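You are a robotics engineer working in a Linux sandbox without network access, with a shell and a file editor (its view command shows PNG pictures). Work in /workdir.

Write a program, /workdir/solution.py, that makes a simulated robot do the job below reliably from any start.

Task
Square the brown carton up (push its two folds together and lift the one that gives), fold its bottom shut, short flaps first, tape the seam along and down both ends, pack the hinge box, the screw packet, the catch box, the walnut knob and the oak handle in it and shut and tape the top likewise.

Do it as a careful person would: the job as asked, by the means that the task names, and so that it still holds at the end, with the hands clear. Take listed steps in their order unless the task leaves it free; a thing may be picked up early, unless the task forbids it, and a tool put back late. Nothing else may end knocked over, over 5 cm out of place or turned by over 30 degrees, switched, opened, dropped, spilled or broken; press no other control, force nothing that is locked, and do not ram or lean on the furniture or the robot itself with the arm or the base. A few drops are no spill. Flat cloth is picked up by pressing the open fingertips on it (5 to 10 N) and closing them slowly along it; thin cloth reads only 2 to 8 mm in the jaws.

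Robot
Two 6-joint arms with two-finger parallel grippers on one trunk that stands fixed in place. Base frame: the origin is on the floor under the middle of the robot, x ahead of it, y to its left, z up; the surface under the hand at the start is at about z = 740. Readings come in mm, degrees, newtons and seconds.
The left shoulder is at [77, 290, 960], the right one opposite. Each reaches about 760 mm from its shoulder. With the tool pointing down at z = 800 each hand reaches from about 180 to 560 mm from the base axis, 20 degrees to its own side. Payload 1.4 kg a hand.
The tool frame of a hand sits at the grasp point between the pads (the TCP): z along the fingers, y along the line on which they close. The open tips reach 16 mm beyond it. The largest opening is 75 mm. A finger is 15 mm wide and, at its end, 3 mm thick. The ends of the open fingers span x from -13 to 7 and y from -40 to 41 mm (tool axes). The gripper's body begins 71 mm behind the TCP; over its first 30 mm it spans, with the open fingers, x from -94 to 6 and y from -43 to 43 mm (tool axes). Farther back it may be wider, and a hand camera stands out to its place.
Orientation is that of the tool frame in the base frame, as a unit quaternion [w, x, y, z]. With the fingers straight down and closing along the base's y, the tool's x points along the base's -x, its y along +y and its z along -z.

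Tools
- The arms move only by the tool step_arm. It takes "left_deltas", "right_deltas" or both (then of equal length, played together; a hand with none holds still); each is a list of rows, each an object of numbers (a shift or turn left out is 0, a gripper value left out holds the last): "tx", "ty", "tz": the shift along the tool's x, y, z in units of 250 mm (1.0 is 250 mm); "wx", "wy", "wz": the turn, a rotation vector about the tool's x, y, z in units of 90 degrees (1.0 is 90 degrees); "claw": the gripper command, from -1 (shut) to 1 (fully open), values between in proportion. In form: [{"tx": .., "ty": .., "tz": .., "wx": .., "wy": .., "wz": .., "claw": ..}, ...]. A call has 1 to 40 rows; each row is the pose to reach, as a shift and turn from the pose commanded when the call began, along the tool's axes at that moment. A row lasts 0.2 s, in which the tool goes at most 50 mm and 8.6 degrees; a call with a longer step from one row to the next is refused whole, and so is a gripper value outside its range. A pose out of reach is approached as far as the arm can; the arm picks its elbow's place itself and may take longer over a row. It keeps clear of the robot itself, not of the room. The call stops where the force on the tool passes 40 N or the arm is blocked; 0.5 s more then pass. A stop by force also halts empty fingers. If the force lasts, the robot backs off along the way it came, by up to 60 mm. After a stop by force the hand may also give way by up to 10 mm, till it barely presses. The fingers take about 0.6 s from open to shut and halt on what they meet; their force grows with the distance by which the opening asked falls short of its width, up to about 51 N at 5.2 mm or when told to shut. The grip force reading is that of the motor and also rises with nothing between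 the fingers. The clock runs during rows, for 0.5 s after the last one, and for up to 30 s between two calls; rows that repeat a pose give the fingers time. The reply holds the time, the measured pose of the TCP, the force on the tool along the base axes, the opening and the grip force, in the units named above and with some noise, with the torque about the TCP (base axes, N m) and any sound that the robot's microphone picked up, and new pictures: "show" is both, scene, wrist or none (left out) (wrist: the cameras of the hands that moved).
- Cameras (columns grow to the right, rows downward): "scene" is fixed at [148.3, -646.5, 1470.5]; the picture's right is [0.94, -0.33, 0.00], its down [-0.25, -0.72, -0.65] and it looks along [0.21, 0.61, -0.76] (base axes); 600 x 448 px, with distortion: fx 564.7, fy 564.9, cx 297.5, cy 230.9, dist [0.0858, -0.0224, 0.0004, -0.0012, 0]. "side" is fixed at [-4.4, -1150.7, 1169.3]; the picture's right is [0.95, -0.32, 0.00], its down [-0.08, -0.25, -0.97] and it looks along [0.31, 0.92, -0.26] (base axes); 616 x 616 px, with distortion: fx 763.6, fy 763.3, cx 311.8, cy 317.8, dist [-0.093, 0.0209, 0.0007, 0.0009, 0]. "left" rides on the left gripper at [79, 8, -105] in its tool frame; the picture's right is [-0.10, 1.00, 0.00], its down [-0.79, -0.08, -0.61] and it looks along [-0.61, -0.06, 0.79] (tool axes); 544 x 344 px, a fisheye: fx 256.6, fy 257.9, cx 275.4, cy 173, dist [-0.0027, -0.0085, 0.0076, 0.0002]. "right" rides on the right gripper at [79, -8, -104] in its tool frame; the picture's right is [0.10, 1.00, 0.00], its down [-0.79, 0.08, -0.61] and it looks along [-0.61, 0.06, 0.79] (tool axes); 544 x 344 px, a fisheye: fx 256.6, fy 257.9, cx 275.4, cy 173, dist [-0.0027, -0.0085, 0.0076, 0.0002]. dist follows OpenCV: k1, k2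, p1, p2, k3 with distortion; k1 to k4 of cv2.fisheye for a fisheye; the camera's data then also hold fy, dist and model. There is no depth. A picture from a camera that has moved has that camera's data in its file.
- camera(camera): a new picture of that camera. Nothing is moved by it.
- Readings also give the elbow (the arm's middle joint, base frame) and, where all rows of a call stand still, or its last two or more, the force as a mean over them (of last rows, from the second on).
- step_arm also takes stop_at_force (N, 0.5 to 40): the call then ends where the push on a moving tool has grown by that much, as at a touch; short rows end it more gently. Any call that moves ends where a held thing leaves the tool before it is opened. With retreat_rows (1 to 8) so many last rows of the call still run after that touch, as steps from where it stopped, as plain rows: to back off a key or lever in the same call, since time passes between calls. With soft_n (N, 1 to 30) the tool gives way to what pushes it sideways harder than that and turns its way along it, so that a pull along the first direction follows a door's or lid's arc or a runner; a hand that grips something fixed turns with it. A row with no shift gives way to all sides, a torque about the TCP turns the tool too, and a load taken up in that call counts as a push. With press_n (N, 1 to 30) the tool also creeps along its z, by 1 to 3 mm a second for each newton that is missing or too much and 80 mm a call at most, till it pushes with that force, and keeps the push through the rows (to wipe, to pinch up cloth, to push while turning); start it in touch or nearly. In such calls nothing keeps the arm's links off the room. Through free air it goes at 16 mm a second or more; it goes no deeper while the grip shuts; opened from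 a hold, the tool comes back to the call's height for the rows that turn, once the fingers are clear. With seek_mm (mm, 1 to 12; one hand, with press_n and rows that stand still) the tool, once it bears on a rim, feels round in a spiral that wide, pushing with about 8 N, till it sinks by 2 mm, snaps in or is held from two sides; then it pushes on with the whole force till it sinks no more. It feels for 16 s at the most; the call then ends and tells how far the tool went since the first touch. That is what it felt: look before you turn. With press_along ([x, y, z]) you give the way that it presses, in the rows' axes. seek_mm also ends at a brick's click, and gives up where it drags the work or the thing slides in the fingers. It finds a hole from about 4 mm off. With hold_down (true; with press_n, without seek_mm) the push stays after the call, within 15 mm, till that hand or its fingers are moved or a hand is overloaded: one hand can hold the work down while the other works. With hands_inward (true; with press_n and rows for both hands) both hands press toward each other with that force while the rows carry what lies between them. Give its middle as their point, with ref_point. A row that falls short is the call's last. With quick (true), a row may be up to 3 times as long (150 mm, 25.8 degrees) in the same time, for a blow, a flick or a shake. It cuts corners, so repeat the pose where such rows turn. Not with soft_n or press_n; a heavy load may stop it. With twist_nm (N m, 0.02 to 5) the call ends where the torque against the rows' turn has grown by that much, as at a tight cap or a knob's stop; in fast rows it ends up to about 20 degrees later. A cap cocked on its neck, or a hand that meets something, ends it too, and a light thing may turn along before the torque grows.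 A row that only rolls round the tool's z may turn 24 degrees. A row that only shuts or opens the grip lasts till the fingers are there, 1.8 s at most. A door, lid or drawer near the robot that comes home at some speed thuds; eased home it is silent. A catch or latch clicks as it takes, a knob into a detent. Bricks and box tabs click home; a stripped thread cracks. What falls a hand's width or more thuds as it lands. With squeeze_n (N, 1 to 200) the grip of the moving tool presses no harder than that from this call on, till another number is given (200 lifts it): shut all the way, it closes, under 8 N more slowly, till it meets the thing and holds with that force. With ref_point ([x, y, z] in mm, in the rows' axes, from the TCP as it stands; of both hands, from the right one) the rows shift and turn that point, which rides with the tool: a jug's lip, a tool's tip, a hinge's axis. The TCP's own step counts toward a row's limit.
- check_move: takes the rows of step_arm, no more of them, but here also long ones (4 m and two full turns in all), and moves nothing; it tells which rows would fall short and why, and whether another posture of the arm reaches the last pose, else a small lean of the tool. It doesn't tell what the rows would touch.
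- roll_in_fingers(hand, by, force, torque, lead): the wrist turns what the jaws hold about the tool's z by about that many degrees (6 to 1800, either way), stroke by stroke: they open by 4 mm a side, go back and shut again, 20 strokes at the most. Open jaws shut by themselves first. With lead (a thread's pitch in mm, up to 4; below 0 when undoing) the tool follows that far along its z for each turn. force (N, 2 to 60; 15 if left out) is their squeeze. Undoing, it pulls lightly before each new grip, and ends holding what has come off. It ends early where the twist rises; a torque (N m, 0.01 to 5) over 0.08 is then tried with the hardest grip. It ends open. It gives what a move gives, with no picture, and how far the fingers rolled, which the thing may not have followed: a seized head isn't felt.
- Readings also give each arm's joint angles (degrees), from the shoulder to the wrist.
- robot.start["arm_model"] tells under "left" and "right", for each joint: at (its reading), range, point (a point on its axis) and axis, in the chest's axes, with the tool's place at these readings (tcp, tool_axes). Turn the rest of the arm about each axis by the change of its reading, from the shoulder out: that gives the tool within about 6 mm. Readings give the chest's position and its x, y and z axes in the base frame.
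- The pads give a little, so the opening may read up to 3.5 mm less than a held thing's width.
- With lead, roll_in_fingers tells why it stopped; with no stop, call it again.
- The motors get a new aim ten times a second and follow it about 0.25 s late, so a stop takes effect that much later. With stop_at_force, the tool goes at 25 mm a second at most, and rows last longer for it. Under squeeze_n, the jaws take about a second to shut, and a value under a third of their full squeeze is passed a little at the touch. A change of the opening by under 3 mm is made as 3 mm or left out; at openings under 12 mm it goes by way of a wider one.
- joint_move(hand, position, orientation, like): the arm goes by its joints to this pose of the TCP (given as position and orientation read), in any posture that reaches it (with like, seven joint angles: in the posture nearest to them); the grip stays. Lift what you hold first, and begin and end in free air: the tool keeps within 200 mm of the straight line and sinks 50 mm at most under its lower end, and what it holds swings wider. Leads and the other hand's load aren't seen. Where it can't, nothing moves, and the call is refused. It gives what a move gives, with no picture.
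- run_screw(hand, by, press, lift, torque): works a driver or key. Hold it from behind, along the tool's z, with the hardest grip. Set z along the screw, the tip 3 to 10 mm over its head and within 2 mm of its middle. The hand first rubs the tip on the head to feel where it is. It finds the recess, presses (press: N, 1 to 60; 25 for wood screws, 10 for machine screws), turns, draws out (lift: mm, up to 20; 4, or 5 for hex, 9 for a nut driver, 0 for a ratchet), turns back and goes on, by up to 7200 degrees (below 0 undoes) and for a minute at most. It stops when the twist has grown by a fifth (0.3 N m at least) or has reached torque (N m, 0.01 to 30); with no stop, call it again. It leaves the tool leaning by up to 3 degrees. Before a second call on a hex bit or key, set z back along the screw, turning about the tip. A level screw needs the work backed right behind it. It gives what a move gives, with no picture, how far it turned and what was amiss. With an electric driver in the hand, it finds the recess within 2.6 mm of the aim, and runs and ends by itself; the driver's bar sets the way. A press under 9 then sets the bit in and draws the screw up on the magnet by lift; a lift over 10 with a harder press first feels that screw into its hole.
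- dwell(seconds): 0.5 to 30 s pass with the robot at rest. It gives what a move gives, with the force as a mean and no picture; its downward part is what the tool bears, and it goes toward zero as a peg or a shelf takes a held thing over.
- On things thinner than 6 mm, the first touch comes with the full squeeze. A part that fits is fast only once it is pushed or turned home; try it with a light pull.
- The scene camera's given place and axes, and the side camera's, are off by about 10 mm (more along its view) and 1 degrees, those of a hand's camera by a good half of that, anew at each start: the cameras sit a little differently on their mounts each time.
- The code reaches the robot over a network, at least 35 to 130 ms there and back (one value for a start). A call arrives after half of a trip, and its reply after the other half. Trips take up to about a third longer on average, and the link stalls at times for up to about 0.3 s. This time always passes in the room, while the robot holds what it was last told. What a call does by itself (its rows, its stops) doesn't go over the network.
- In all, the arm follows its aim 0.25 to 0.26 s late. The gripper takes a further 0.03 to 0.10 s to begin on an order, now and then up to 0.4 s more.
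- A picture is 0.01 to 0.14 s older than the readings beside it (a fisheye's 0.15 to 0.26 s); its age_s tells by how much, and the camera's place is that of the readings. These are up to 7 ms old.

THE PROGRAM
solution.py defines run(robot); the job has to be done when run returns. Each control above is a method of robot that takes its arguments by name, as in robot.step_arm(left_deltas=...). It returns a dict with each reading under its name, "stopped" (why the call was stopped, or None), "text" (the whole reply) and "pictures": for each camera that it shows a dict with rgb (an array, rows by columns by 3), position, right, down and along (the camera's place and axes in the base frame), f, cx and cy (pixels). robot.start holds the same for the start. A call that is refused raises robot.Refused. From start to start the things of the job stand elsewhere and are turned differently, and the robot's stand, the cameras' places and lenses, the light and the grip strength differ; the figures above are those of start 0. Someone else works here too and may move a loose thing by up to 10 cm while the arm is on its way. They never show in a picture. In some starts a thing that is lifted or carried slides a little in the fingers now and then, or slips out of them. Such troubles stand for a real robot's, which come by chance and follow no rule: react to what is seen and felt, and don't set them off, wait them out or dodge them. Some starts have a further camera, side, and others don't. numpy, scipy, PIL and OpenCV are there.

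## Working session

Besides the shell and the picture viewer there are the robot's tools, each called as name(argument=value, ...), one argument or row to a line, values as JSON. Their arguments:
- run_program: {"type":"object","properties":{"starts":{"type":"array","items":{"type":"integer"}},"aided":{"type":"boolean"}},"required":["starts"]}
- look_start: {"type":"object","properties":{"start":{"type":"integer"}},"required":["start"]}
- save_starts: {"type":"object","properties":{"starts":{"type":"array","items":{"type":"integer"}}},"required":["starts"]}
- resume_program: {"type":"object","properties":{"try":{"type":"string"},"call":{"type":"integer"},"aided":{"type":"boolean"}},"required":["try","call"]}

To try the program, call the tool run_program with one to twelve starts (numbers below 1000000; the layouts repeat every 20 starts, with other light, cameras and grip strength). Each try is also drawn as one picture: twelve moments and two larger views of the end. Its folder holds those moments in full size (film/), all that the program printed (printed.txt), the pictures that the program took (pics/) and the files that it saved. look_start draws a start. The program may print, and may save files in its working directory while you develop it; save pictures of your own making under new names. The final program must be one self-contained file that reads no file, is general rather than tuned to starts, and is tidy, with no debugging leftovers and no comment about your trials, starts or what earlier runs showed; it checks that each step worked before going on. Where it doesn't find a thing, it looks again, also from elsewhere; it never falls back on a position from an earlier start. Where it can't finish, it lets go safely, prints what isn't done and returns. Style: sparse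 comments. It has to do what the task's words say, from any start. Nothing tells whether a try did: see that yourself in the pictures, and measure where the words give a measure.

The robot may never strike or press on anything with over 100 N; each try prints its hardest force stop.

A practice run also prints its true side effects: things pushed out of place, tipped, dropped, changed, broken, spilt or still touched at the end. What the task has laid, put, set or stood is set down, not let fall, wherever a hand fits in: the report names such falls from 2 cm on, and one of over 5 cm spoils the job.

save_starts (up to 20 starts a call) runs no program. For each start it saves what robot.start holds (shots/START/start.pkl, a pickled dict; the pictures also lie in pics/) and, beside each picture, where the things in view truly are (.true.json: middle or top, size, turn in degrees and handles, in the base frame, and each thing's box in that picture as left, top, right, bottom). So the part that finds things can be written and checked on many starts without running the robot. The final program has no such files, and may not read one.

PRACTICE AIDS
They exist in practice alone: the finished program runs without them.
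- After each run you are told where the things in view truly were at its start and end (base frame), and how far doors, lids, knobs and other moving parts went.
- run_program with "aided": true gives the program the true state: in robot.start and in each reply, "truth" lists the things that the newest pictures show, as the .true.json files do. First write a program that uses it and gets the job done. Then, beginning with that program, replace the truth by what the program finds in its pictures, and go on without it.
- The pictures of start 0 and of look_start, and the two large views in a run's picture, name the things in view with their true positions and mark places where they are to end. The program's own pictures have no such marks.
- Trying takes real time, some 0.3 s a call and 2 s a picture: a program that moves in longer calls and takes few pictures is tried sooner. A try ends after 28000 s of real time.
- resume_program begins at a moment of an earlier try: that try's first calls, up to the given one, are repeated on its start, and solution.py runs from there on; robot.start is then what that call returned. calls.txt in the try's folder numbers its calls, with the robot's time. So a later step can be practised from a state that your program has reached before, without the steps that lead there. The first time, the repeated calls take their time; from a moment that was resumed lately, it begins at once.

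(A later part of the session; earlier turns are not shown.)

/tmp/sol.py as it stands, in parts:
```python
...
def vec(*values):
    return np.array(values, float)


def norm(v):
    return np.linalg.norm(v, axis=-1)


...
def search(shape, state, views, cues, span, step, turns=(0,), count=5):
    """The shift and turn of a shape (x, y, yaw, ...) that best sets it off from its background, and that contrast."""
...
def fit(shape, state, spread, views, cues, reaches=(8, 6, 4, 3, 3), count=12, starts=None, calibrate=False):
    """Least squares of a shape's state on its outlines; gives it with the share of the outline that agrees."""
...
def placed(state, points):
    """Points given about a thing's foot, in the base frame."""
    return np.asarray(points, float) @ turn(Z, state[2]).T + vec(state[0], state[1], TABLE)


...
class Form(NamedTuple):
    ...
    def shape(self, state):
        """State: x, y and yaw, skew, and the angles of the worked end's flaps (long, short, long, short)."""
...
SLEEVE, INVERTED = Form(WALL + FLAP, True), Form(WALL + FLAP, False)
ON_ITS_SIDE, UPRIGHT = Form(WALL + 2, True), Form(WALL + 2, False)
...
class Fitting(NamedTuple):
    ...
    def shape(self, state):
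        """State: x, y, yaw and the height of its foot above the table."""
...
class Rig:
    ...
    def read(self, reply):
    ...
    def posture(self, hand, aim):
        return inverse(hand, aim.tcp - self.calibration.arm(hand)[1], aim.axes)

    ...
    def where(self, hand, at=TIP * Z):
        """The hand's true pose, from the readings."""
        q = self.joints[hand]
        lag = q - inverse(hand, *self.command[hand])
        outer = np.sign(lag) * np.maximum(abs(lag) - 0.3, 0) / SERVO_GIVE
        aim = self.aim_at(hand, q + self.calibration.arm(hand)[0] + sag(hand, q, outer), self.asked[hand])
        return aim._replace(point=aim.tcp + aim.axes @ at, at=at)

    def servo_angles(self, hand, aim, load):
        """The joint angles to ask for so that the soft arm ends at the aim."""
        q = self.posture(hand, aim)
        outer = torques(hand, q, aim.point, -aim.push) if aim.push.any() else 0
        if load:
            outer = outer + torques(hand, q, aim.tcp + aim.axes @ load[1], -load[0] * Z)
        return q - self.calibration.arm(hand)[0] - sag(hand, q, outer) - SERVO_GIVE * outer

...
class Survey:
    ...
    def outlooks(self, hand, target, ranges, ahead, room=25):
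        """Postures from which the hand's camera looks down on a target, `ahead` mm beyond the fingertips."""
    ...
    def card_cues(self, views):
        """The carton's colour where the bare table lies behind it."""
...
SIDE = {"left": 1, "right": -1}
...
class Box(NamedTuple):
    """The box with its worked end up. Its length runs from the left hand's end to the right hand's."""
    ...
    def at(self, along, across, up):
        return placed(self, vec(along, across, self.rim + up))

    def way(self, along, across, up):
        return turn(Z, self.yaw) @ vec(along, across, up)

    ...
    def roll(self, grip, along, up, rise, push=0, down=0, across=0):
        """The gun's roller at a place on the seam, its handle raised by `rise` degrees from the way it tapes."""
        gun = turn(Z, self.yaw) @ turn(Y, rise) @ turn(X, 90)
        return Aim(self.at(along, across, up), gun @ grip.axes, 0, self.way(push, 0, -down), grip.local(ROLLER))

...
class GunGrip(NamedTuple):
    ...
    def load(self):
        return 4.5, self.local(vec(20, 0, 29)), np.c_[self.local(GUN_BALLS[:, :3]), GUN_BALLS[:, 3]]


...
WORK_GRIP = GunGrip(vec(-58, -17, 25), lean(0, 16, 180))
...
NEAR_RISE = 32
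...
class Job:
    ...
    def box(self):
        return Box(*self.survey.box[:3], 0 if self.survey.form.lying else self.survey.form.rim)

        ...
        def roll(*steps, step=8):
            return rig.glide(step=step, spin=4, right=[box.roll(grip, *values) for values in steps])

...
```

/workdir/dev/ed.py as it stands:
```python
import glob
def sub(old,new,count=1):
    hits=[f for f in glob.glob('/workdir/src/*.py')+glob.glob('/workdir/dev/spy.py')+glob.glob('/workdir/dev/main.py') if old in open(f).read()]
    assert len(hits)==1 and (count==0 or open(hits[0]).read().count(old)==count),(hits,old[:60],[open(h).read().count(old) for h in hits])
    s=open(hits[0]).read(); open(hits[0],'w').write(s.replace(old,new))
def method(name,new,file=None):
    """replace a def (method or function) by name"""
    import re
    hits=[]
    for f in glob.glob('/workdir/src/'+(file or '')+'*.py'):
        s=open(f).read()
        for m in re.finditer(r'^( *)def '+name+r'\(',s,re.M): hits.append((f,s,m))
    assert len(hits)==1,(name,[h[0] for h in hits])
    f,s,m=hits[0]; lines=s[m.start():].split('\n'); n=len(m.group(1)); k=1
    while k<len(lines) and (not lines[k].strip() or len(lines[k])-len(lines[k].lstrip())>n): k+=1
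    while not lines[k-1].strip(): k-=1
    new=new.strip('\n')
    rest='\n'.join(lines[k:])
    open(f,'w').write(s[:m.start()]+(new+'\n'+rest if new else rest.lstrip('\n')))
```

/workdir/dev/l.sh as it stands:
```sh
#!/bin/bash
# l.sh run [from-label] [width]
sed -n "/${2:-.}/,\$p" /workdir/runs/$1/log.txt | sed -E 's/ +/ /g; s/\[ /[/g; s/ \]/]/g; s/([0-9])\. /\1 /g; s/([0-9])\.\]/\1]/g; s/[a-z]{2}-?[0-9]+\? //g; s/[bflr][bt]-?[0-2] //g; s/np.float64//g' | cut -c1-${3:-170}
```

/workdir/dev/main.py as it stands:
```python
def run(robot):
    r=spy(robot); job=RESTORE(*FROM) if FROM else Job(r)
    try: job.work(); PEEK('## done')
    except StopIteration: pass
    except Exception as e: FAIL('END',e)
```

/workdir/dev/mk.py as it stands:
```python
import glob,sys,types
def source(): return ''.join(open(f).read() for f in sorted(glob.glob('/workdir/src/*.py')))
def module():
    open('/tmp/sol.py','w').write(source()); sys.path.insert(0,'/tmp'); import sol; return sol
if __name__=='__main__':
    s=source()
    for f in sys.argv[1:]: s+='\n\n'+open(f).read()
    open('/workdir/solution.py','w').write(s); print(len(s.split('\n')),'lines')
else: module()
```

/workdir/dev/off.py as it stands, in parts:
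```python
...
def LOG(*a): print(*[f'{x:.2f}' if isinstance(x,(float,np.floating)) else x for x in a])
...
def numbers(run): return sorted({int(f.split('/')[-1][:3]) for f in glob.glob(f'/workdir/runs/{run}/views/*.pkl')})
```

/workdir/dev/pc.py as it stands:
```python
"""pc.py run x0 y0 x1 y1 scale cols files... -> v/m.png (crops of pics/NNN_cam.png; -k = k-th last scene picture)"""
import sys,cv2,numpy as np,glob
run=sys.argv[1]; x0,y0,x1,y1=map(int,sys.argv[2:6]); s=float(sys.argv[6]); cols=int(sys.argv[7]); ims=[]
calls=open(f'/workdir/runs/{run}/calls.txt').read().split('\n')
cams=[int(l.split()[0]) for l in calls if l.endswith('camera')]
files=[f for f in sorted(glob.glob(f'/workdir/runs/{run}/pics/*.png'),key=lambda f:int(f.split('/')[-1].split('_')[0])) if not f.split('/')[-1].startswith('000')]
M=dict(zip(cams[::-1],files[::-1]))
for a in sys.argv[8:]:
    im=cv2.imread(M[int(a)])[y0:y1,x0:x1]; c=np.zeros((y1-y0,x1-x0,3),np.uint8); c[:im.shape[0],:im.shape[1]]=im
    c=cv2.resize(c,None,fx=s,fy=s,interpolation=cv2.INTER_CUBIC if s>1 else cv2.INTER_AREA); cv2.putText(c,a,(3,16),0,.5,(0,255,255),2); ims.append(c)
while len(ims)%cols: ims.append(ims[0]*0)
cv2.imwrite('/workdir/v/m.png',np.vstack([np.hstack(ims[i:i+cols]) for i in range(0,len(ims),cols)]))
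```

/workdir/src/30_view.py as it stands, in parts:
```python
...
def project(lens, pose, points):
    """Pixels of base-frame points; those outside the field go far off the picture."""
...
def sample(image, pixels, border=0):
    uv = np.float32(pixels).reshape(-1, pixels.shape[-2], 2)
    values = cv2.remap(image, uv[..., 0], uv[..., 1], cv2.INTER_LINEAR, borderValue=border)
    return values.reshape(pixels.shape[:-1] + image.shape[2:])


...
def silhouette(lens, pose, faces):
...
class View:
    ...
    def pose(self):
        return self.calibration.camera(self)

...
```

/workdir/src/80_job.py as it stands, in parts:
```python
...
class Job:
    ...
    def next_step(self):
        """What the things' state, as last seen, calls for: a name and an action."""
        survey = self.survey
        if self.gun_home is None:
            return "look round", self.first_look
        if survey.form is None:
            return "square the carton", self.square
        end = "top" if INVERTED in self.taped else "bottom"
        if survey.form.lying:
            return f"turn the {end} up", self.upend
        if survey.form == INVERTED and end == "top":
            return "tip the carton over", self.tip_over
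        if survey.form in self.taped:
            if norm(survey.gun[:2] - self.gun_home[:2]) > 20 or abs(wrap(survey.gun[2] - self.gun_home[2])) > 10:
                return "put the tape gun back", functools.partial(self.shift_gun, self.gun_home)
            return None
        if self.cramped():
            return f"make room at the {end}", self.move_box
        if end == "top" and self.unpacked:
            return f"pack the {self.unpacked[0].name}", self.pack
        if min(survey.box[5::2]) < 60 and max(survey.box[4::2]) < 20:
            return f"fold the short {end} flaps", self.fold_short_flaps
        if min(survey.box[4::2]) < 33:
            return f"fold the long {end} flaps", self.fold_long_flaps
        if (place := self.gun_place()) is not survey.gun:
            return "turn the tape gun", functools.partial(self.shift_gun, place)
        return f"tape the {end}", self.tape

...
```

```bash
cd /workdir && cat > /tmp/e.py <<'E'
from ed import *
method('match_box','''
    def match_box(self, form, guess, views, turns=32):
        """A flap taken to be folded is raised again where card is seen in its place."""
        cues = self.card_cues(views)

        def fitted(state, reaches):
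            return fit(form.shape, state, np.r_[20, 20, 10, 8, np.where(state[4:] < 80, 12, 0.1)], views, cues, reaches, 16)

        state = search(form.shape, guess, views, cues, 130, 10, range(-turns, turns + 1, 4), 6)[0]
        state = fitted(state, (16, 14, 12, 9, 6, 4))[0]
        for angle, flap in itertools.product((0, 25, 50), range(4, 8)):
            if state[flap] > angle + 20:
                raised = np.where(np.arange(8) == flap, angle, state)
                values = np.concatenate([cue[silhouette(view.lens, view.pose, form.shape(raised)) > around(view, form.shape(state))]
                                         for view, cue in zip(views, cues)])
                LOG("flap", flap, angle, (values > 0.5).sum(), (values < 0.5).sum())
                if (values > 0.5).sum() > 2 * (values < 0.5).sum() + 60:
                    state = raised
        return fitted(state, (9, 6, 4, 3, 3))
''')
method('cues_of','''
def around(view, faces):
    return cv2.dilate(silhouette(view.lens, view.pose, faces), np.ones((5, 5), np.uint8)) > 0


def cues_of(views, kind, ignoring=()):
    cues = [view.cue(kind) for view in views]
    for view, cue in zip(views, cues):
        for faces in ignoring:
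            cue[around(view, faces)] = np.nan
    return cues
''')
E
dev/py /tmp/e.py; cat >> dev/off.py <<'E'
import io,re,os
class _UP(pickle.Unpickler):
    def persistent_load(s,k): return getattr(sol,k,None)
def jobat(run,n): return _UP(open(f'/workdir/runs/{run}/state/{n}.pkl','rb')).load()[0]
def steps(run): return [(int(m[1]),m[2]) for m in re.finditer(r'^(\d+) ## (.*) \d+$',open(f'/workdir/runs/{run}/log.txt').read(),re.M)]
def boxes(run): return [(int(m[1]),vec(*map(float,m[2].split())),m[3]) for m in re.finditer(r'^(\d+) box \[(.*?)\](.*)',open(f'/workdir/runs/{run}/log.txt').read(),re.M)]
E
cat > /tmp/a.py <<'E'
from off import *
L=[]
sol.LOG=lambda *a:L.append('%d@%d:%d/%d'%a[1:])
for run in '070_start0 070_start3 070_start10'.split():
    S=steps(run)
    for n,st,rest in boxes(run):
        k,name=[s for s in S if s[0]<n][-1]
        if not name.startswith(('turn the','fold','tape')): continue
        job=jobat(run,k); sv=job.survey
        form=INVERTED if 'bottom' in name else UPRIGHT
        V=[]; 
        for m in [m for m in numbers(run) if m<=n][-3:]: V.append(view(run,m,V[0].calibration if V else None))
        a=st[4:]
        G={'turn':[(a[0],90,-5,90),(52,90,52,90)],'shor':[(a[0],90,-5,90),(52,90,52,90)],'long':[(52,90,52,90),(90,90,90,90)],'tape':[(90,90,90,90)]}[name.replace('fold the ','')[:4]]
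        for g in G:
            L.clear(); s,ag=sv.match_box(form,np.r_[st[:4]+(8,8,3,0),g],V)
            print(run[-2:],name[:16],np.int32(g),'->',np.int32(s[4:]),np.int32(s[:3]-st[:3]),'%.2f'%ag,' '.join(l for l in L if int(re.search(r':(\d+)',l)[1])>40)[:90])
E
dev/py /tmp/a.py | sed -E 's/ +/ /g; s/\[ /[/g'
```

```text
t0 turn the bottom [-5 90 -5 90] -> [-4 -1 -9 0] [0 0 0] 0.94 5@0:2744/31 7@0:245/18
t0 turn the bottom [52 90 52 90] -> [-4 0 -9 0] [0 0 0] 0.94 4@0:3363/0 5@0:2602/27 7@0:172/14
t0 fold the short b [3 90 -5 90] -> [3 90 -10 90] [0 0 0] 0.90 7@0:122/3461
t0 fold the short b [52 90 52 90] -> [3 90 -9 90] [0 0 0] 0.90 4@0:254/95 6@0:2268/101 7@0:122/3530
t0 fold the long bo [52 90 52 90] -> [51 89 46 89] [0 0 1] 0.82 4@0:786/2609 5@0:217/1837 6@0:85/2199 7@0:279/2706 4@25:613/1040 5@25:153/501 6@25:75/1064
t0 fold the long bo [90 90 90 90] -> [51 89 46 89] [0 0 1] 0.82 4@0:789/2719 5@0:791/2038 6@0:141/2306 7@0:1017/3197 4@25:828/1318 5@25:670/827 6@25:322/1
t0 tape the bottom [90 90 90 90] -> [89 89 89 89] [0 0 1] 0.70 4@0:605/4073 5@0:623/3362 6@0:166/1157 4@25:503/2674 5@25:286/2402 6@25:232/1388 7@25:127/
t0 tape the bottom [90 90 90 90] -> [89 89 89 89] [0 0 1] 0.70 4@0:616/3930 5@0:643/3158 6@0:200/1184 7@0:45/1074 4@25:554/2594 5@25:335/2347 6@25:281/13
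t0 tape the bottom [90 90 90 90] -> [89 89 89 89] [-1 0 1] 0.68 4@0:540/3685 5@0:574/3153 6@0:116/1380 4@25:498/2564 5@25:286/2292 6@25:192/1442 7@25:96/1
t0 turn the top up [-4 90 -5 90] -> [-3 0 -10 2] [0 0 0] 0.96 5@0:3549/28 7@0:679/114
t0 turn the top up [52 90 52 90] -> [-3 -1 -2 2] [0 0 0] 0.97 5@0:2842/23 6@0:1516/93 7@0:662/145
t3 turn the bottom [-3 90 -5 90] -> [-3 0 -8 0] [0 0 0] 0.95 5@0:1641/0 7@0:340/33
t3 turn the bottom [52 90 52 90] -> [-2 0 -8 0] [0 0 0] 0.95 4@0:2297/5 5@0:1427/2 6@0:2732/16 7@0:345/63
t3 fold the short b [0 90 -5 90] -> [0 90 -11 90] [0 0 0] 0.89 7@0:463/3379
t3 fold the short b [52 90 52 90] -> [0 90 -10 89] [0 0 0] 0.89 4@0:420/43 5@0:84/683 6@0:6745/169 7@0:470/3314
t3 fold the long bo [52 90 52 90] -> [49 90 46 89] [0 -1 1] 0.88 4@0:796/2702 5@0:385/1815 6@0:99/6302 7@0:795/2671 4@25:228/1500 5@25:149/1037 6@25:75/306
t3 fold the long bo [90 90 90 90] -> [50 90 47 90] [0 -1 0] 0.88 4@0:834/2831 5@0:924/1961 6@0:158/6301 7@0:1616/3058 4@25:537/1700 5@25:685/1284 6@25:334/
t3 tape the bottom [90 90 90 90] -> [89 89 89 89] [0 0 1] 0.76 4@0:1826/2437 5@0:1128/2771 6@0:250/4962 7@0:529/677 4@25:928/2010 5@25:861/2241 6@25:342/
t3 tape the bottom [90 90 90 90] -> [89 89 89 89] [0 0 1] 0.75 4@0:1746/2580 5@0:1001/2597 6@0:314/4843 7@0:494/537 4@25:861/1968 5@25:717/2114 6@25:362/
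t3 turn the top up [-2 90 -5 90] -> [-2 -1 -12 2] [0 0 0] 0.90 5@0:3366/33 7@0:649/86
t3 turn the top up [52 90 52 90] -> [-2 -1 10 1] [0 0 0] 0.96 5@0:3000/26 7@0:631/102
t3 fold the long to [52 90 52 90] -> [55 -1 56 0] [0 0 0] 0.94 4@0:250/2183 5@0:1175/185 6@0:99/6280 7@0:2573/288
t3 fold the long to [90 90 90 90] -> [89 -1 89 0] [0 0 0] 0.94 4@0:335/2161 5@0:1677/198 6@0:98/6238 7@0:3434/333
t3 tape the top [90 90 90 90] -> [90 89 89 89] [-25 45 1] 0.77 4@0:552/811 5@0:281/388 6@0:272/1474 7@0:178/60 4@25:304/308 5@25:430/188 6@25:69/382 7@25
t3 tape the top [90 90 90 90] -> [90 89 90 0] [-21 35 0] 0.81 4@0:1042/3055 5@0:323/1541 6@0:478/472 7@0:66/0 4@25:295/328 5@25:555/272 6@25:81/42 5@50:
10 turn the bottom [-3 90 -5 90] -> [-3 -6 -9 90] [0 0 0] 0.92 5@0:372/8
10 turn the bottom [52 90 52 90] -> [-2 -6 -9 90] [0 0 0] 0.92 4@0:2304/4 5@0:326/4
10 fold the short b [1 90 -5 90] -> [1 90 -10 90] [0 0 0] 0.91 7@0:403/3470 7@25:135/826
10 fold the short b [52 90 52 90] -> [46 90 -10 90] [0 0 0] 0.87 4@0:66/91 5@0:156/166 6@0:7273/75 7@0:237/3058
10 fold the long bo [52 90 52 90] -> [48 89 52 90] [0 0 0] 0.86 4@0:482/3090 5@0:332/977 6@0:420/5827 7@0:385/2966 4@25:51/1561 5@25:85/1131 6@25:57/2171
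10 fold the long bo [90 90 90 90] -> [48 90 49 90] [0 0 0] 0.85 4@0:602/3211 5@0:750/1140 6@0:513/6100 7@0:1382/3339 4@25:455/1773 5@25:489/1345 6@25:295/
10 tape the bottom [90 90 90 90] -> [89 89 89 89] [0 0 2] 0.83 4@0:1357/3457 5@0:710/1377 6@0:681/4804 7@0:524/995 4@25:681/2254 5@25:425/1246 6@25:339/2
10 turn the top up [-2 90 -5 90] -> [-2 -3 -11 1] [0 0 0] 0.97 5@0:2900/22 7@0:430/94
10 turn the top up [52 90 52 90] -> [-2 -3 -8 1] [0 0 0] 0.97 5@0:2578/16 7@0:397/56
10 fold the short t [0 90 -5 90] -> [0 90 -11 90] [0 0 0] 0.90 7@0:246/2501 7@25:60/267
10 fold the short t [52 90 52 90] -> [73 89 -11 89] [0 0 0] 0.90 4@0:236/130 5@0:213/88 6@0:8616/182 7@0:342/2478 4@25:103/337 5@25:77/42
10 fold the long to [52 90 52 90] -> [49 89 54 89] [0 0 0] 0.89 7@0:292/2137
10 fold the long to [90 90 90 90] -> [49 89 53 89] [0 0 0] 0.89 4@0:50/2490 5@0:352/1414 7@0:799/2528 4@25:170/597 5@25:333/961 6@25:105/1751 7@25:241/486
10 tape the top [90 90 90 90] -> [89 89 89 89] [0 1 -1] 0.83 5@0:131/3194 5@25:127/1646 4@50:55/453
```

```bash
cd /workdir && dev/py - <<'E'
from ed import *
sub('''                LOG("flap", flap, angle, (values > 0.5).sum(), (values < 0.5).sum())
''','')
E
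for s in 2 0; do dev/l.sh 070_start$s "## tape the bottom" 150 | awk '/## tip/{exit}1' | sed 's/|.*//' | grep -vE "gun|box|room"; echo; done; grep -h "^[0-9]* tape" runs/070*/log.txt
```

```text
142 ## tape the bottom 423
155 over [-61.3 -2.2 5.9] [0 0.8 18.2] [128.8 1 -43.8] [-0.2 -0.3 -2.7] 
156 > heard: rip
157 press [-61 -2.5 5.9] [-0.2 -0.2 18.1] [103.1 0.9 -45.7] [4.2 -6 -4.1] 
158 > heard: rip
159 up [-60.8 -2.7 6.4] [0 0.4 19.5] [98.5 -2.4 -6.7] [3.1 -3.4 -5.5] 
160 > heard: rip, rip
161 top [-61.6 -2.1 5.9] [0.4 -0.1 19.2] [40.8 3 14.4] [1.2 -0.5 9.7] 
163 > heard: rip, rip, rip, rip
165 end [46.6 17.4 6.2] [-0.6 0.2 17.2] [-87.8 9.2 12.7] [0.5 -1.5 6.2] 
166 > heard: rip, rip
167 down [46.5 17.3 6.2] [-1.6 0 16.7] [-46.4 -39.9 13.5] [0 0.3 3.2] 
172 cut [52.2 27.5 4.8] [3.6 -0.8 16.6] [-29.4 37 12.9] [-2.9 0.5 9.8] 
175 > heard: snap
189 tape [-0.8 -2.4 90.1 99.5 101.6 93.4 96.6 50.6 46.8]
197 tape [-0.8 -1.1 90.1 99.5 101.6 101.1 103.8 52 53.7]
197 ## tape the bottom 664
209 over [-60 -3.5 5.1] [0.1 -0.2 19.2] [127.1 -0.4 -46.3] [1.6 -0.8 -3.9] 
210 > heard: rip
211 press [-59.7 -3.2 5.4] [0 0.8 18.2] [110.9 2.6 -44.7] [5.3 -5.4 -4.3] 
212 > heard: rip
213 up [-59.7 -3.2 5.6] [-0.4 0.1 20.2] [103.8 -2.4 -7.9] [3.4 -4 -4.7] 
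214 > heard: rip, rip, rip
215 top [-60.5 -3.2 4.6] [-0.7 0.5 19.3] [35.7 2.7 14.7] [1.7 -1 8.5] 
217 > heard: rip, rip, rip, rip
219 end [46.2 17.8 5.1] [0.3 -0.4 18.3] [-90.8 11.3 13.9] [1.7 -1 5.2] 
220 > heard: rip, rip
221 down [46.3 17.9 5.2] [-0.1 -0.8 17.5] [-107.2 -2.9 -48.1] [-4.7 3.4 -0.6] 
222 > heard: snap
223 cut [46.4 17.9 5.3] [-0.3 -0.6 17.8] [-109.6 -0 -45.6] [-3.5 4.9 -3.3] 
240 tape [104 102.9 97.2 107.7 96.3 97.5 94.8 54.2 45.5]

150 ## tape the bottom 440
163 over [-62.6 -2.7 3.3] [0.2 -0.6 19.6] [130.1 1.8 -43.5] [2.1 -0.9 -3.4] 
164 > heard: rip
165 press [-62.6 -2.7 3.5] [-0.8 0.6 19.4] [108.2 1.3 -44.2] [4.9 -4.7 -3.9] 
166 > heard: rip
167 up [-61.6 -2.9 5.1] [-0.2 0.5 20.9] [101.5 -1.4 -3.8] [2 -3.3 -5.4] 
168 > heard: rip, rip
169 top [-62.6 -2.7 3.2] [-0.4 0.2 18.7] [32.8 1.4 13.2] [1.3 -1.5 9.5] 
171 > heard: rip, rip, rip, rip
173 end [43.4 18.3 4.7] [-1.4 0 16.2] [-95.9 14.3 11.6] [0.2 -0.3 6.3] 
174 > heard: rip, rip
175 down [43.3 18.1 4.6] [-0.7 0.6 17.2] [-110.1 -2.7 -51.5] [-4.9 4.4 -1.7] 
176 > heard: snap
177 cut [43.2 18.1 4.4] [-1.7 0.4 17.5] [-111.9 -0.3 -47.8] [-6 5.7 -2.3] 
195 tape [53.4 52.2 32.7 51.4 47 70.5 102.9 49.1 3]
203 tape [58.4 57.7 32.7 51.4 49.3 77.5 102.9 49.1 5.1]
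203 ## tape the bottom 660
216 over [-78.7 -0.6 -1.8] [-5.1 7.3 26.5] [132.1 2.5 -42.7] [2.7 -0.2 -3.5] 
217 > heard: rip
218 press [-78.9 -0.6 -1.8] [-5.9 8.3 27.9] [112.1 4.1 -44.1] [5.4 -4.9 -3.1] 
219 > heard: rip
220 up [-78.9 -0.6 -1.8] [-6.1 7.5 27] [112.2 -0.8 -5.5] [4.3 -3.9 -5.4] 
221 > heard: rip, rip
222 top [-78.4 -0.7 -1.9] [-6.4 7.7 26.9] [35.3 1.5 15.1] [2.2 -2 10.1] 
224 > heard: rip, rip, rip, rip
226 end [42.6 17.8 4] [-0.8 -0.2 18.1] [-94.2 14.1 12.9] [1.8 0.2 6.5] 
227 > heard: rip, rip
228 down [42.6 17.8 3.9] [-0.4 -0.1 17.4] [-108.4 -4.4 -49.6] [-4.2 3.5 -2.5] 
229 > heard: snap
230 cut [42.6 17.8 3.9] [-1.5 0.2 16.7] [-110.2 -1.1 -47] [-5.5 5.2 -1.2] 
248 tape [56.2 54.1 34.8 50.5 38.7 74.8 105.9 -inf -inf]
256 tape [61.3 59 34.8 50.5 43.8 79 109.8 -15.5 -38.9]
256 ## tape the bottom 871
269 over [-61.5 -2.8 3.9] [-0.4 0.2 18.3] [130.6 2.4 -44.3] [1.3 -1.2 -2.7] 
270 > heard: rip
271 press [-61.4 -3 4.3] [-0.5 1 20.5] [110.7 2.3 -44.9] [5.9 -6.3 -4.6] 
272 > heard: rip
273 up [-60.9 -3.1 5.6] [-0.8 1.6 21.7] [104.8 0.3 -7.7] [4.6 -4.5 -4.1] 
274 > heard: rip, rip, rip
275 top [-61.7 -2.4 4] [-0.1 0.5 19] [32.4 3 13.4] [1.3 -1.3 10] 
277 > heard: rip, rip, rip, rip
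279 end [45.5 18.4 4.6] [-1.9 0.8 16] [-124 0.1 -24.3] [-0.5 0.6 -2.7] 
280 > heard: rip, rip
281 down [45.5 18.4 4.6] [-1.8 1 17.4] [-106.8 -5.6 -49.4] [-4.9 3.1 -1.8] 
282 > heard: snap
283 cut [45.5 18.4 4.6] [-0.8 1.8 16.9] [-108.9 -0.6 -46.3] [-5.3 5.4 -3.9] 
301 tape [61.6 58.9 36.6 61.2 49.1 84.5 107.8 36.3 28.1]

195 tape [ 53.4  52.2  32.7  51.4  47.   70.5 102.9  49.1   3. ]
203 tape [ 58.4  57.7  32.7  51.4  49.3  77.5 102.9  49.1   5.1]
248 tape [ 56.2  54.1  34.8  50.5  38.7  74.8 105.9  -inf  -inf]
256 tape [ 61.3  59.   34.8  50.5  43.8  79.  109.8 -15.5 -38.9]
301 tape [ 61.6  58.9  36.6  61.2  49.1  84.5 107.8  36.3  28.1]
185 tape [117.4 116.3 109.4 110.2 110.1  90.8  87.   37.5  39.4]
380 tape [119.  119.5 101.5 109.7 101.2  90.6  79.3  46.7  50. ]
189 tape [ -0.8  -2.4  90.1  99.5 101.6  93.4  96.6  50.6  46.8]
197 tape [ -0.8  -1.1  90.1  99.5 101.6 101.1 103.8  52.   53.7]
240 tape [104.  102.9  97.2 107.7  96.3  97.5  94.8  54.2  45.5]
228 tape [ 94.3  91.4  94.3 105.4  96.6 100.1  92.8  53.5  44.8]
```

```bash
cd /workdir && grep -E "^16[5-9]|^17[0-2]" runs/070_start2/calls.txt | cut -c1-200; cat > /tmp/a.py <<'E'
from off import *
for run,k in (('070_start2',142),('070_start2',197),('070_start0',150)):
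    job=jobat(run,k); rig=job.rig; box=job.box; print(box)
    for st in ((-75, 15, 42, -3, 10),(-95, 12, 38, -2, 6), (-106, 3, 35, 0, 4), (-108, -12, NEAR_RISE, 4, 3), (-108, -14, NEAR_RISE, 7, 2),(-108, -46, NEAR_RISE, 7, 2),(-108, -46, 48, 6, 2), (-108, -46, 62, 6, 2)):
        a=box.roll(WORK_GRIP,*st); print(st,rig.posture('right',a),rig.servo_angles('right',a,WORK_GRIP.load))
E
dev/py /tmp/a.py | sed -E 's/ +/ /g'; python3 dev/pc.py 070_start2 100 60 500 400 1.3 3 165 167 172
```

```text
165 412.2 s camera
166 417.2 s step_arm
167 417.2 s camera
168 421.0 s step_arm
169 422.6 s step_arm
170 424.2 s step_arm
171 425.8 s step_arm
172 425.8 s camera
Box(x=np.float64(378.64238277171626), y=np.float64(-162.5614566317078), yaw=np.float64(-46.99154003067754), rim=162)
(-75, 15, 42, -3, 10) [ 78.8 -21.6 138. -10.8 -46.8 -37.6] [ 79.5 -21. 137.9 -9.2 -43.3 -29.2]
(-95, 12, 38, -2, 6) [ 85. -14.9 137.3 -15.8 -53.5 -39.6] [ 85.6 -14.5 136.9 -15.3 -51.9 -35.3]
(-106, 3, 35, 0, 4) [ 88.3 -9.5 137.9 -21.4 -57.3 -41.6] [ 88.6 -9.2 137.4 -20. -58. -40.8]
(-108, -12, 32, 4, 3) [ 89.9 -4.1 140.2 -29.4 -59.5 -44.5] [ 89.9 -3.9 140. -25.5 -63.5 -48.1]
(-108, -14, 32, 7, 2) [ 89.9 -3.8 140.5 -29.9 -59.5 -44.5] [ 89.7 -3.6 140.4 -24.1 -66. -51.6]
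(-108, -46, 32, 7, 2) [ 89.9 1.6 144.4 -39.3 -59.5 -44.5] [ 89.7 1.9 144.3 -33.4 -66. -51.6]
(-108, -46, 48, 6, 2) [ 80.6 -16.5 144.4 -20.4 -47.1 -30.1] [ 80.5 -16.1 144.1 -15.2 -53.4 -37.9]
(-108, -46, 62, 6, 2) [ 67.5 -28. 143.5 -8.9 -31.1 -20.2] [ 67.4 -27.6 143. -5.2 -37.7 -28.9]
Box(x=np.float64(371.5844893747931), y=np.float64(-147.91465386625305), yaw=np.float64(-45.57679909436918), rim=162)
(-75, 15, 42, -3, 10) [ 81.3 -20.1 137. -11. -47.8 -37.2] [ 82. -19.5 136.8 -9.5 -44.3 -28.8]
(-95, 12, 38, -2, 6) [ 87.2 -13.4 136.1 -15.8 -54.3 -39.2] [ 87.8 -13. 135.6 -15.4 -52.7 -34.9]
(-106, 3, 35, 0, 4) [ 90.4 -8. 136.5 -21.2 -58. -41.2] [ 90.7 -7.7 136.1 -19.9 -58.7 -40.4]
(-108, -12, 32, 4, 3) [ 92. -2.7 138.8 -29.1 -60.1 -44.1] [ 92. -2.4 138.5 -25.1 -64.1 -47.7]
(-108, -14, 32, 7, 2) [ 92. -2.4 139. -29.6 -60.1 -44.1] [ 91.7 -2.1 138.9 -23.7 -66.6 -51.2]
(-108, -46, 32, 7, 2) [ 92. 2.9 142.9 -38.7 -60.1 -44.1] [ 91.7 3.2 142.8 -32.8 -66.6 -51.2]
(-108, -46, 48, 6, 2) [ 83. -14.9 143.2 -20.4 -48.1 -29.6] [ 82.9 -14.6 142.9 -15.1 -54.4 -37.4]
(-108, -46, 62, 6, 2) [ 70.4 -26.7 142.7 -9.3 -32.5 -19.7] [ 70.2 -26.3 142.3 -5.3 -39.1 -28.4]
Box(x=np.float64(407.1088681015595), y=np.float64(-194.16806968337494), yaw=np.float64(-47.560424437757234), rim=162)
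(-75, 15, 42, -3, 10) [ 76.2 -28. 142.1 -9. -44.8 -38.4] [ 77.2 -27.9 141.9 -12.2 -42.8 -29.2]
(-95, 12, 38, -2, 6) [ 83.2 -21.3 142. -14.6 -52.4 -40.2] [ 84.1 -21.4 141.5 -19.3 -52.4 -35.4]
(-106, 3, 35, 0, 4) [ 86.9 -15.6 143. -20.8 -56.5 -42. ] [ 87.5 -15.8 142.4 -24.6 -59.1 -40.9]
(-108, -12, 32, 4, 3) [ 88.7 -10. 145.7 -29.3 -58.9 -44.8] [ 89. -10.2 145.3 -30.7 -65. -48. ]
(-108, -14, 32, 7, 2) [ 88.7 -9.7 146. -30. -58.9 -44.8] [ 88.8 -9.9 145.7 -29.4 -67.7 -51.5]
(-108, -46, 32, 7, 2) [ 88.7 -3.7 150.2 -40.1 -58.9 -44.8] [ 88.8 -3.9 150. -39.5 -67.7 -51.5]
(-108, -46, 48, 6, 2) [ 78.3 -23. 149. -19. -45.4 -30.9] [ 78.4 -23.2 148.5 -19.3 -54. -38.3]
(-108, -46, 62, 6, 2) [ 63.3 -34.3 146.9 -6.6 -27.5 -21.4] [ 63.4 -34.5 146.2 -8.8 -36.3 -29.7]
```

View /workdir/v/m.png

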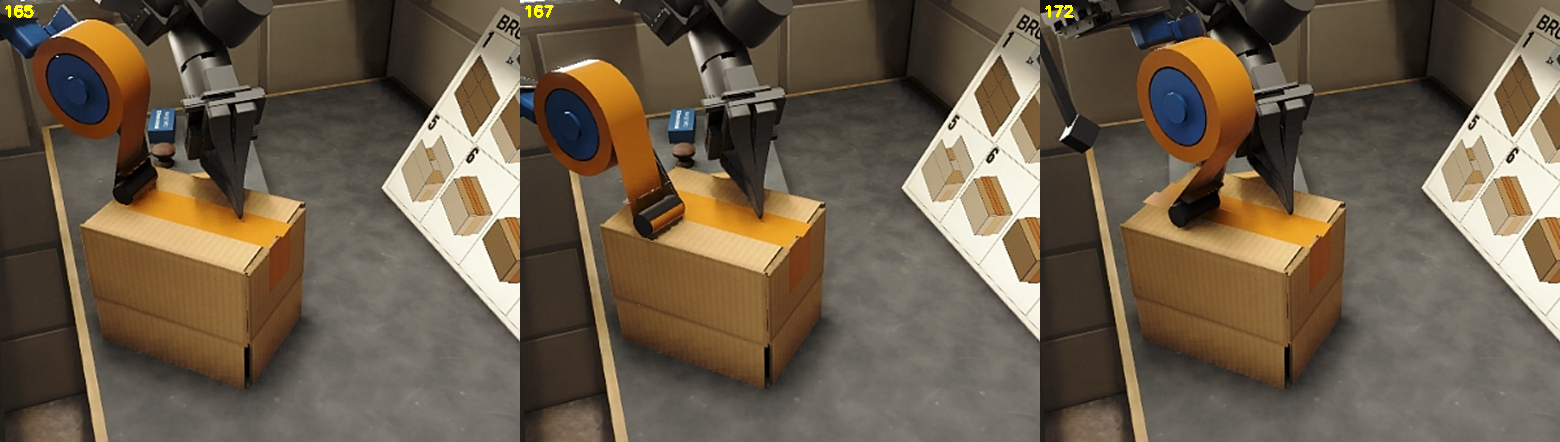

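```bash
cd /workdir && cat > /tmp/a.py <<'E'
from off import *
for run in '070_start0 070_start2 070_start3 070_start10'.split():
    S=steps(run)
    for n,st,rest in boxes(run):
        k,name=[s for s in S if s[0]<n][-1]
        if not name.startswith(('tape','fold the long')): continue
        box=Box(*st[:3],162 if 'bottom' in name else 99); view_=view(run,n)
        stations = vec(-126, -111, -75, -38, 0, 38, 75, 111, 126,141)
        along, across = np.meshgrid(stations, (-12, 12, -44, 44), indexing="ij")
        spots = placed(box, np.stack([np.clip(along, -96, 96), across, box.rim - np.maximum(abs(along) - 96, 0)], -1))
        warmth = np.where(view_.clear, cv2.blur(view_.tones[..., 0] - view_.tones[..., 2], (3, 3)), np.nan)
        values= sample(warmth, project(view_.lens, view_.pose, spots), np.nan); s=view_.pose[0]-spots[-1,0]
        print(run,n,name[:10],view_.name,100*(values[:, :2].min(axis=1) - np.fmin(values[:, 2], values[:, 3]))[2:],'%.2f'%(s@box.way(1,0,0)/norm(s)),st[:3],rest.split('|')[1])
E
dev/py /tmp/a.py | sed -E 's/ +/ /g'; python3 dev/pc.py 070_start0 60 20 460 360 1.3 3 163 216 269
```

```text
070_start0 141 fold the l scene [-3.6 6.7 -2. -6.8 -1.4 -6.5 3.3 4.9] 0.08 [ 407.1 -194.2 -47.6] [ 411. -191.] -47.9 
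070_start0 191 tape the b scene [ nan nan nan 93.3 90.2 19.3 -13.4 -13.1] 0.05 [ 405.8 -197.3 -45.7] [ 410.5 -196. ] -45.6 
070_start0 244 tape the b scene [ nan nan nan 94.3 79.2 17. -17.6 -19.9] 0.02 [ 407.7 -202.1 -43.7] [ 412.5 -201. ] -44.0 
070_start0 297 tape the b scene [ nan nan nan 115.5 75.9 21.8 -9.6 -19.3] 0.00 [ 409.7 -208.1 -42.2] [ 414. -206.] -42.1 
070_start2 133 fold the l scene [ 1.1 5.1 -5.4 -8.7 17.5 3.9 1.1 1.2] 0.35 [ 378.6 -162.6 -47. ] [ 381. -159.] -47.9 
070_start2 185 tape the b scene [ 18.8 83.3 102.3 109.8 114.8 43.8 45.6 48.9] 0.35 [ 371.6 -147.9 -45.6] [ 373.5 -144.5] -45.0 
070_start2 236 tape the b scene [ 27.8 82.8 102.6 112.6 106. 35.4 36.2 39.4] 0.33 [ 373.6 -150.8 -44.7] [ 376.5 -148. ] -44.0 
070_start3 134 fold the l scene [ nan 1.7 -6.6 -9.4 -5.7 -5.6 4.8 1. ] 0.15 [ 399.5 -171.5 -47.2] [ 399.5 -169.5] -48.3 
070_start3 184 tape the b scene [ nan nan nan 110.2 114.8 22.9 8.5 16.1] 0.12 [ 395.2 -181.5 -44.6] [ 397.5 -178.5] -44.2 
070_start3 224 tape the b scene [ nan nan nan 111.9 103.9 10. -1.9 14.9] 0.08 [ 396.1 -189.8 -42.2] [ 399. -186.] -41.6 
070_start3 362 fold the l scene [-8.9 2.3 0.9 -4.6 -8.6 7.3 7.5 12.8] 0.15 [423.7 -88.1 -44.5] [426. -85.] -46.3 
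070_start3 405 tape the t scene [ -3.4 -7.7 17.9 6.6 65.2 40.3 -10.1 -8.3] 0.53 [287.1 64.8 -62.1] [265. 115.] -60.3 
070_start3 414 tape the t scene [ nan -7.1 27.9 8.1 35.9 60.6 36.3 -8.8] 0.52 [281.7 73.1 -59.9] [265. 115.] -60.3 
070_start10 132 fold the l scene [10.6 14. -1. -9.3 -2.3 -7.6 6. 3.8] 0.12 [ 417.9 -144.9 -45. ] [ 421. -145.] -45.4 
070_start10 181 tape the b scene [105.1 109.3 113. 115.8 109.5 -11.9 -18.7 10.3] 0.08 [ 420.1 -155.4 -42.9] [ 424. -157.] -40.8 
070_start10 336 fold the l scene [ 4.5 6.8 2.7 -3.6 -5.7 6.1 11.2 26.8] 0.16 [424. -68.8 -45. ] [426. -69.] -45.4 
070_start10 376 tape the t scene [ 93.6 109.3 113.7 116.5 117.2 29.6 10.1 15.5] 0.17 [425.1 -67.3 -45.6] [427.5 -68.5] -45.8 
```

View /workdir/v/m.png

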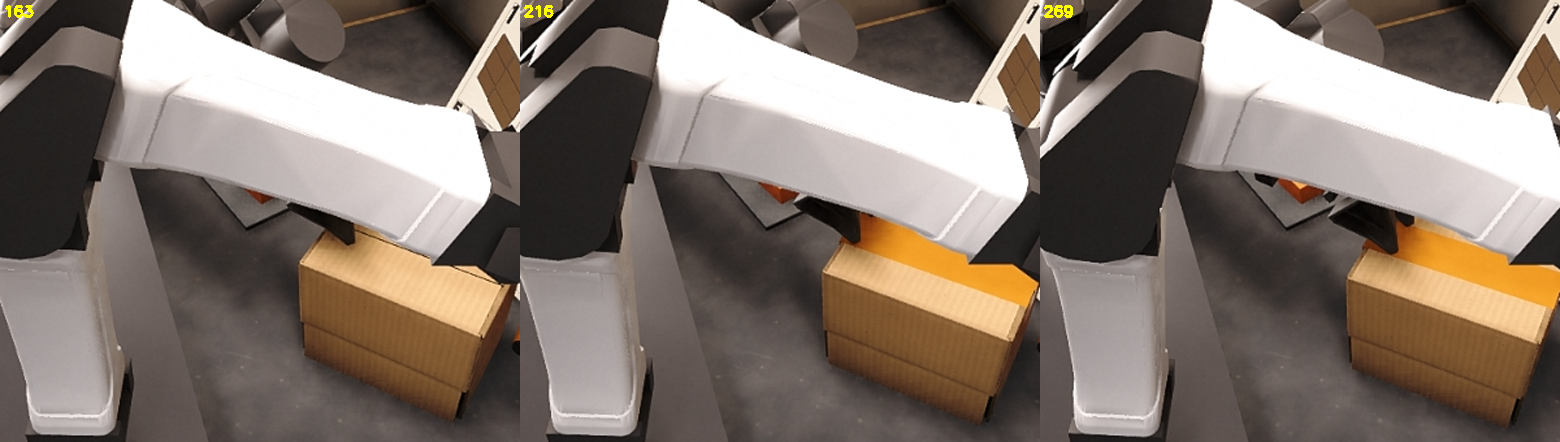

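```bash
cd /workdir && cat > /tmp/a.py <<'E'
from off import *
for run,k in (('070_start0',203),('070_start0',256),('070_start10',336),('070_start3',184)):
    job=jobat(run,k); sv=job.survey; box=job.box
    for hand,side in SIDE.items():
        way=box.way(0.9 * side, 0, -0.45); O=sv.outlooks(hand,box.at(-95 * side, 0, -20),(220,280),40); here=job.rig.joints[hand]
        print(run,hand,len(O),['%.2f'%(min(O,key=lambda o:norm((o[0] - here) * vec(1, 1, 1, 0.7, 0.7, 0.5))-w*o[1]@way)[1]@box.way(side,0,0)) for w in (400,800,1500,1e5)])
E
dev/py /tmp/a.py; cat dev/dry.py; cat dev/fake.py | head -40
```

```text
070_start0 left 43 ['0.77', '0.77', '0.77', '0.79']
070_start0 right 18 ['0.20', '0.15', '0.15', '0.15']
070_start0 left 41 ['0.78', '0.78', '0.78', '0.79']
070_start0 right 37 ['0.13', '0.13', '0.10', '0.10']
070_start10 left 36 ['0.79', '0.79', '0.79', '0.80']
070_start10 right 44 ['0.41', '0.41', '0.41', '0.41']
070_start3 left 37 ['0.79', '0.79', '0.79', '0.78']
070_start3 right 40 ['0.34', '0.34', '0.34', '0.34']
import sys; sys.path.insert(0,'/workdir/dev')
from fake import *
old=pickle.load(open('/workdir/dev/first.pkl','rb'))
GUN={0:(329,-476,-7),1:(438,-567,22),2:(519,-542,-1),3:(406,-487,-2),4:(340,-502,-18),5:(525,-449,9),6:(471,-483,24),7:(69,-518,-21),8:(443,-552,20)}
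out=[]
def L(*a):
    if a[0] in('room to square','flat goal','stances','workplace','pinch','ready','shift','grasp'): out.append(' '.join(f'{x:.0f}' if isinstance(x,float) else str(tuple(x)[:3]) if isinstance(x,Box) else str(x.round()) if isinstance(x,np.ndarray) else str(x)[:5] if isinstance(x,str) else str(x) for x in a))
import traceback
def FAIL(n,e): out.append(f'FAILED {n} {e} {[(f.name,f.lineno) for f in traceback.extract_tb(e.__traceback__)][1:4]}'); raise Failed('x')
sol.FAIL=FAIL; sol.MARK=lambda *a:None; Survey.tape_seen=lambda *a:True
sol.LOG=L; sol.PEEK=lambda *a:None
Rig.settle=lambda s,force=3,**a:(s.glide(**a),a)[1]
Rig.look=lambda s,n,l=None: View(n,l,s.joints,dict(s.opening),s.calibration) if l else None
g0=Rig.grip
def grip(s,h,o,sq=None):
    s.robot.least[h]=0 if o else 22 if sq!=15 else s.robot.job.unpacked[0].size[1]; return g0(s,h,o,sq)
Rig.grip=grip
def find_box(s,form=None,guess=None):
    if form: s.expect(form,guess)
    s.all_views(placed(s.box,90*Z)); s.expect(s.form,s.box,4)
Survey.find_box=find_box; Survey.find_flat=lambda s:s.flat; Survey.find_gun=lambda s:s.gun
Survey.confirm_fitting=Survey.match_gun=Survey.match_fitting=lambda *a:True
l0=Job.lift_fold; Job.lift_fold=lambda *a:l0(*a) or True
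def mkjob(i):
    r=Fake(start(i)[0]); J=r.job=Job(r); r.least=dict.fromkeys(HANDS,0); S=J.survey; S.flat,_,_,J.rig.calibration.values,T=old[i]; S.map_room(list(S.first.values())); J.rig.calibration.values=np.zeros(30)
    S.gun=J.gun_home=vec(*GUN.get(i%20,(430,-520,5))); J.rig.room['gun']=gun_solids(S.gun)
    for F in FITTINGS: s=S.fittings[F]=vec(*T[F.name]['centre'][:2],T[F.name]['yaw'],8); J.rig.room[F]=[bounds(s,F.shape(s))]
    J.rig.room['board']=[solid(s,-62,62,-62,62,0,8) for s in S.fittings.values()]
    return J,r
if __name__=='__main__':
  for i in map(int,sys.argv[1:]):
    t=time.time(); J,r=mkjob(i); out.clear()
    try:
        n=''; J.work()
    except Failed as e:
        import traceback; out.append(f'FAILED {n} {e} {[(f.name,f.lineno) for f in traceback.extract_tb(e.__traceback__)][1:4]}')
    print(i,round(time.time()-t),'s',r.n,r.rows,'|',' | '.join(out).replace('. ',' ').replace('.]',']').replace('  ',' '))
from off import *
class Fake:
    """kinematic robot without pictures"""
    class Refused(Exception): pass
    def __init__(s,start): s.start=start; s.P={h:tool(start,h) for h in HANDS}; s.o={h:75 for h in HANDS}; s.n=0; s.rows=0; s.log=[]
    def reply(s):
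        r=dict(text='heard: snap',stopped=None); s.n+=1
        for h,(p,R) in s.P.items():
            x,y,z,w=Rotation.from_matrix(R).as_quat(); r.update({h+'_position':p,h+'_orientation':[w,x,y,z],h+'_opening':s.o[h],h+'_wrist_force':[0,0,0]})
        return r
    def step_arm(s,**k):
        L={}
        for h in HANDS:
            p0,R0=s.P[h]
            for r in k.get(h+'_deltas',[]):
                s.P[h]=p0+R0@vec(r['tx'],r['ty'],r['tz'])*250,R0@turn_by(90*vec(r['wx'],r['wy'],r['wz'])); s.o[h]=max(s.least[h],37.5*(r['claw']+1)); L.setdefault(h,[]).append(inverse(h,*s.P[h]))
        s.rows+=max(map(len,L.values())); s.log.append(L); return s.reply()
    def dwell(s,**k): return s.reply()
    def camera(s,camera): s.n+=1; return s.start
```

```bash
cd /workdir && dev/l.sh 070_start2 "## pack the catch" 260 | sed 's/| C.*//' | head -20; dev/l.sh 070_start10 "## pack the screw" 200 | sed 's/| C.*//' | awk '/## fold/{exit}1' | grep -vE "room|box \[|close"; grep -h "left the tool" runs/070*/log.txt | cut -c1-200 | head -12
```

```text
328 ## pack the catch box 1137
329 grasp catch box [78 12 0] 26.11
331 close [514.7 219.3 77.2 2.5] 0.79 0.83 | [516, 219, 759] 78 t0
331 grasp catch box [77.2 12 0] 23.42
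333 held 31.10 [0.1 0.7 -0.3]
335 > heard: thud ; stopped in row 5 (left hand): the held thing left the tool; the commanded pose is now the measured one
335 FAILED pack the catch box a move was refused: row 1 steps farther than a row can; nothing moved [('pack', 1644), ('travel', 777), ('glide', 656), ('play', 671)]
336 failed 
337 FAILED END what the left hand held slipped out [('work', 1724), ('recover', 1706), ('let_go', 1699), ('settle', 698), ('glide', 656), ('play', 682)]
338 failed 
216 ## pack the screw packet 722
217 grasp screw packet [328.7 20 0] 30.96
219 grasp screw packet [331.3 20 0] 26.73
221 held 39.20 [1 -1.2 0.9]
225 lower 16 [-0.1 1.3 18.3] [-0.2 -0.9 -0.3]
226 lower 10 [-0.4 1.8 11.9] [0.5 0 0.1]
227 lower 5 [0.8 0.5 9.2] [0.9 -1.6 2.2]
228 lower 0 [1.3 -2.6 8] [-2.3 3.6 4.7]
235 | [461, -136, 767] 44 t9
235 ## pack the hinge box 773
240 held 41.60 [-4.1 0.7 -0.3]
244 lower 16 [-0.1 1.2 16.7] [1 -0.6 -1.3]
245 lower 10 [0.5 0.3 11] [2.6 -3.1 0.4]
246 lower 5 [1.2 -0.4 11.2] [-2.9 3.1 2.7]
247 lower 0 [1.4 -4 8.2] [1.8 -1.6 6]
254 | [461, -136, 767] 44 t8 | [424, -86, 757] 44 t1
254 ## pack the walnut knob 824
255 grasp walnut knob [-10.7 12 0] 41.92
257 grasp walnut knob [-10.8 12 0] 34.64
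259 held 36.80 [1.3 0 0.9]
263 lower 16 [3.5 0.7 15.2] [2.7 -2.7 -0.8]
264 lower 10 [1.1 1.1 11.7] [0.7 -0.4 1.1]
265 lower 5 [0.6 -0.9 8.9] [4.4 -3.4 3]
266 lower 0 [0.3 -4.2 6.9] [2.8 -2.8 7]
273 | [461, -136, 767] 44 t8 | [424, -86, 757] 44 t1 | [370, -40, 769] -68 t9
273 ## pack the catch box 870
278 held 31.20 [-0.7 0.1 -0.3]
282 lower 16 [-3.9 0.8 14.2] [-3.7 3.9 0.2]
283 lower 10 [1.6 -0.1 14.4] [-1.4 2.6 0]
284 lower 5 [-1.5 -0.3 5.7] [3.4 -3 0.2]
285 lower 0 [-1.6 0.2 0.5] [1.8 -2.4 -0.5]
292 | [461, -136, 767] 44 t8 | [424, -86, 757] 44 t1 | [370, -40, 769] -68 t9 | [415, -81, 781] 44 t1
292 ## pack the oak handle 919
293 grasp oak handle [62.1 12 0] 32.06
295 grasp oak handle [61.8 12 0] 32.03
297 held 17.60 [1.6 -0.1 0]
301 lower 16 [17.3 0.3 32.6] [-0.4 1.8 22.8]
308 | [461, -136, 767] 44 t8 | [424, -86, 757] 44 t1 | [370, -40, 769] -68 t8 | [414, -84, 781] 45 t1 | [407, -73, 791] -137 t1
117   > stopped in row 10 (left hand): the held thing left the tool; the commanded pose is now the measured one
335   > heard: thud ; stopped in row 5 (left hand): the held thing left the tool; the commanded pose is now the measured one
```

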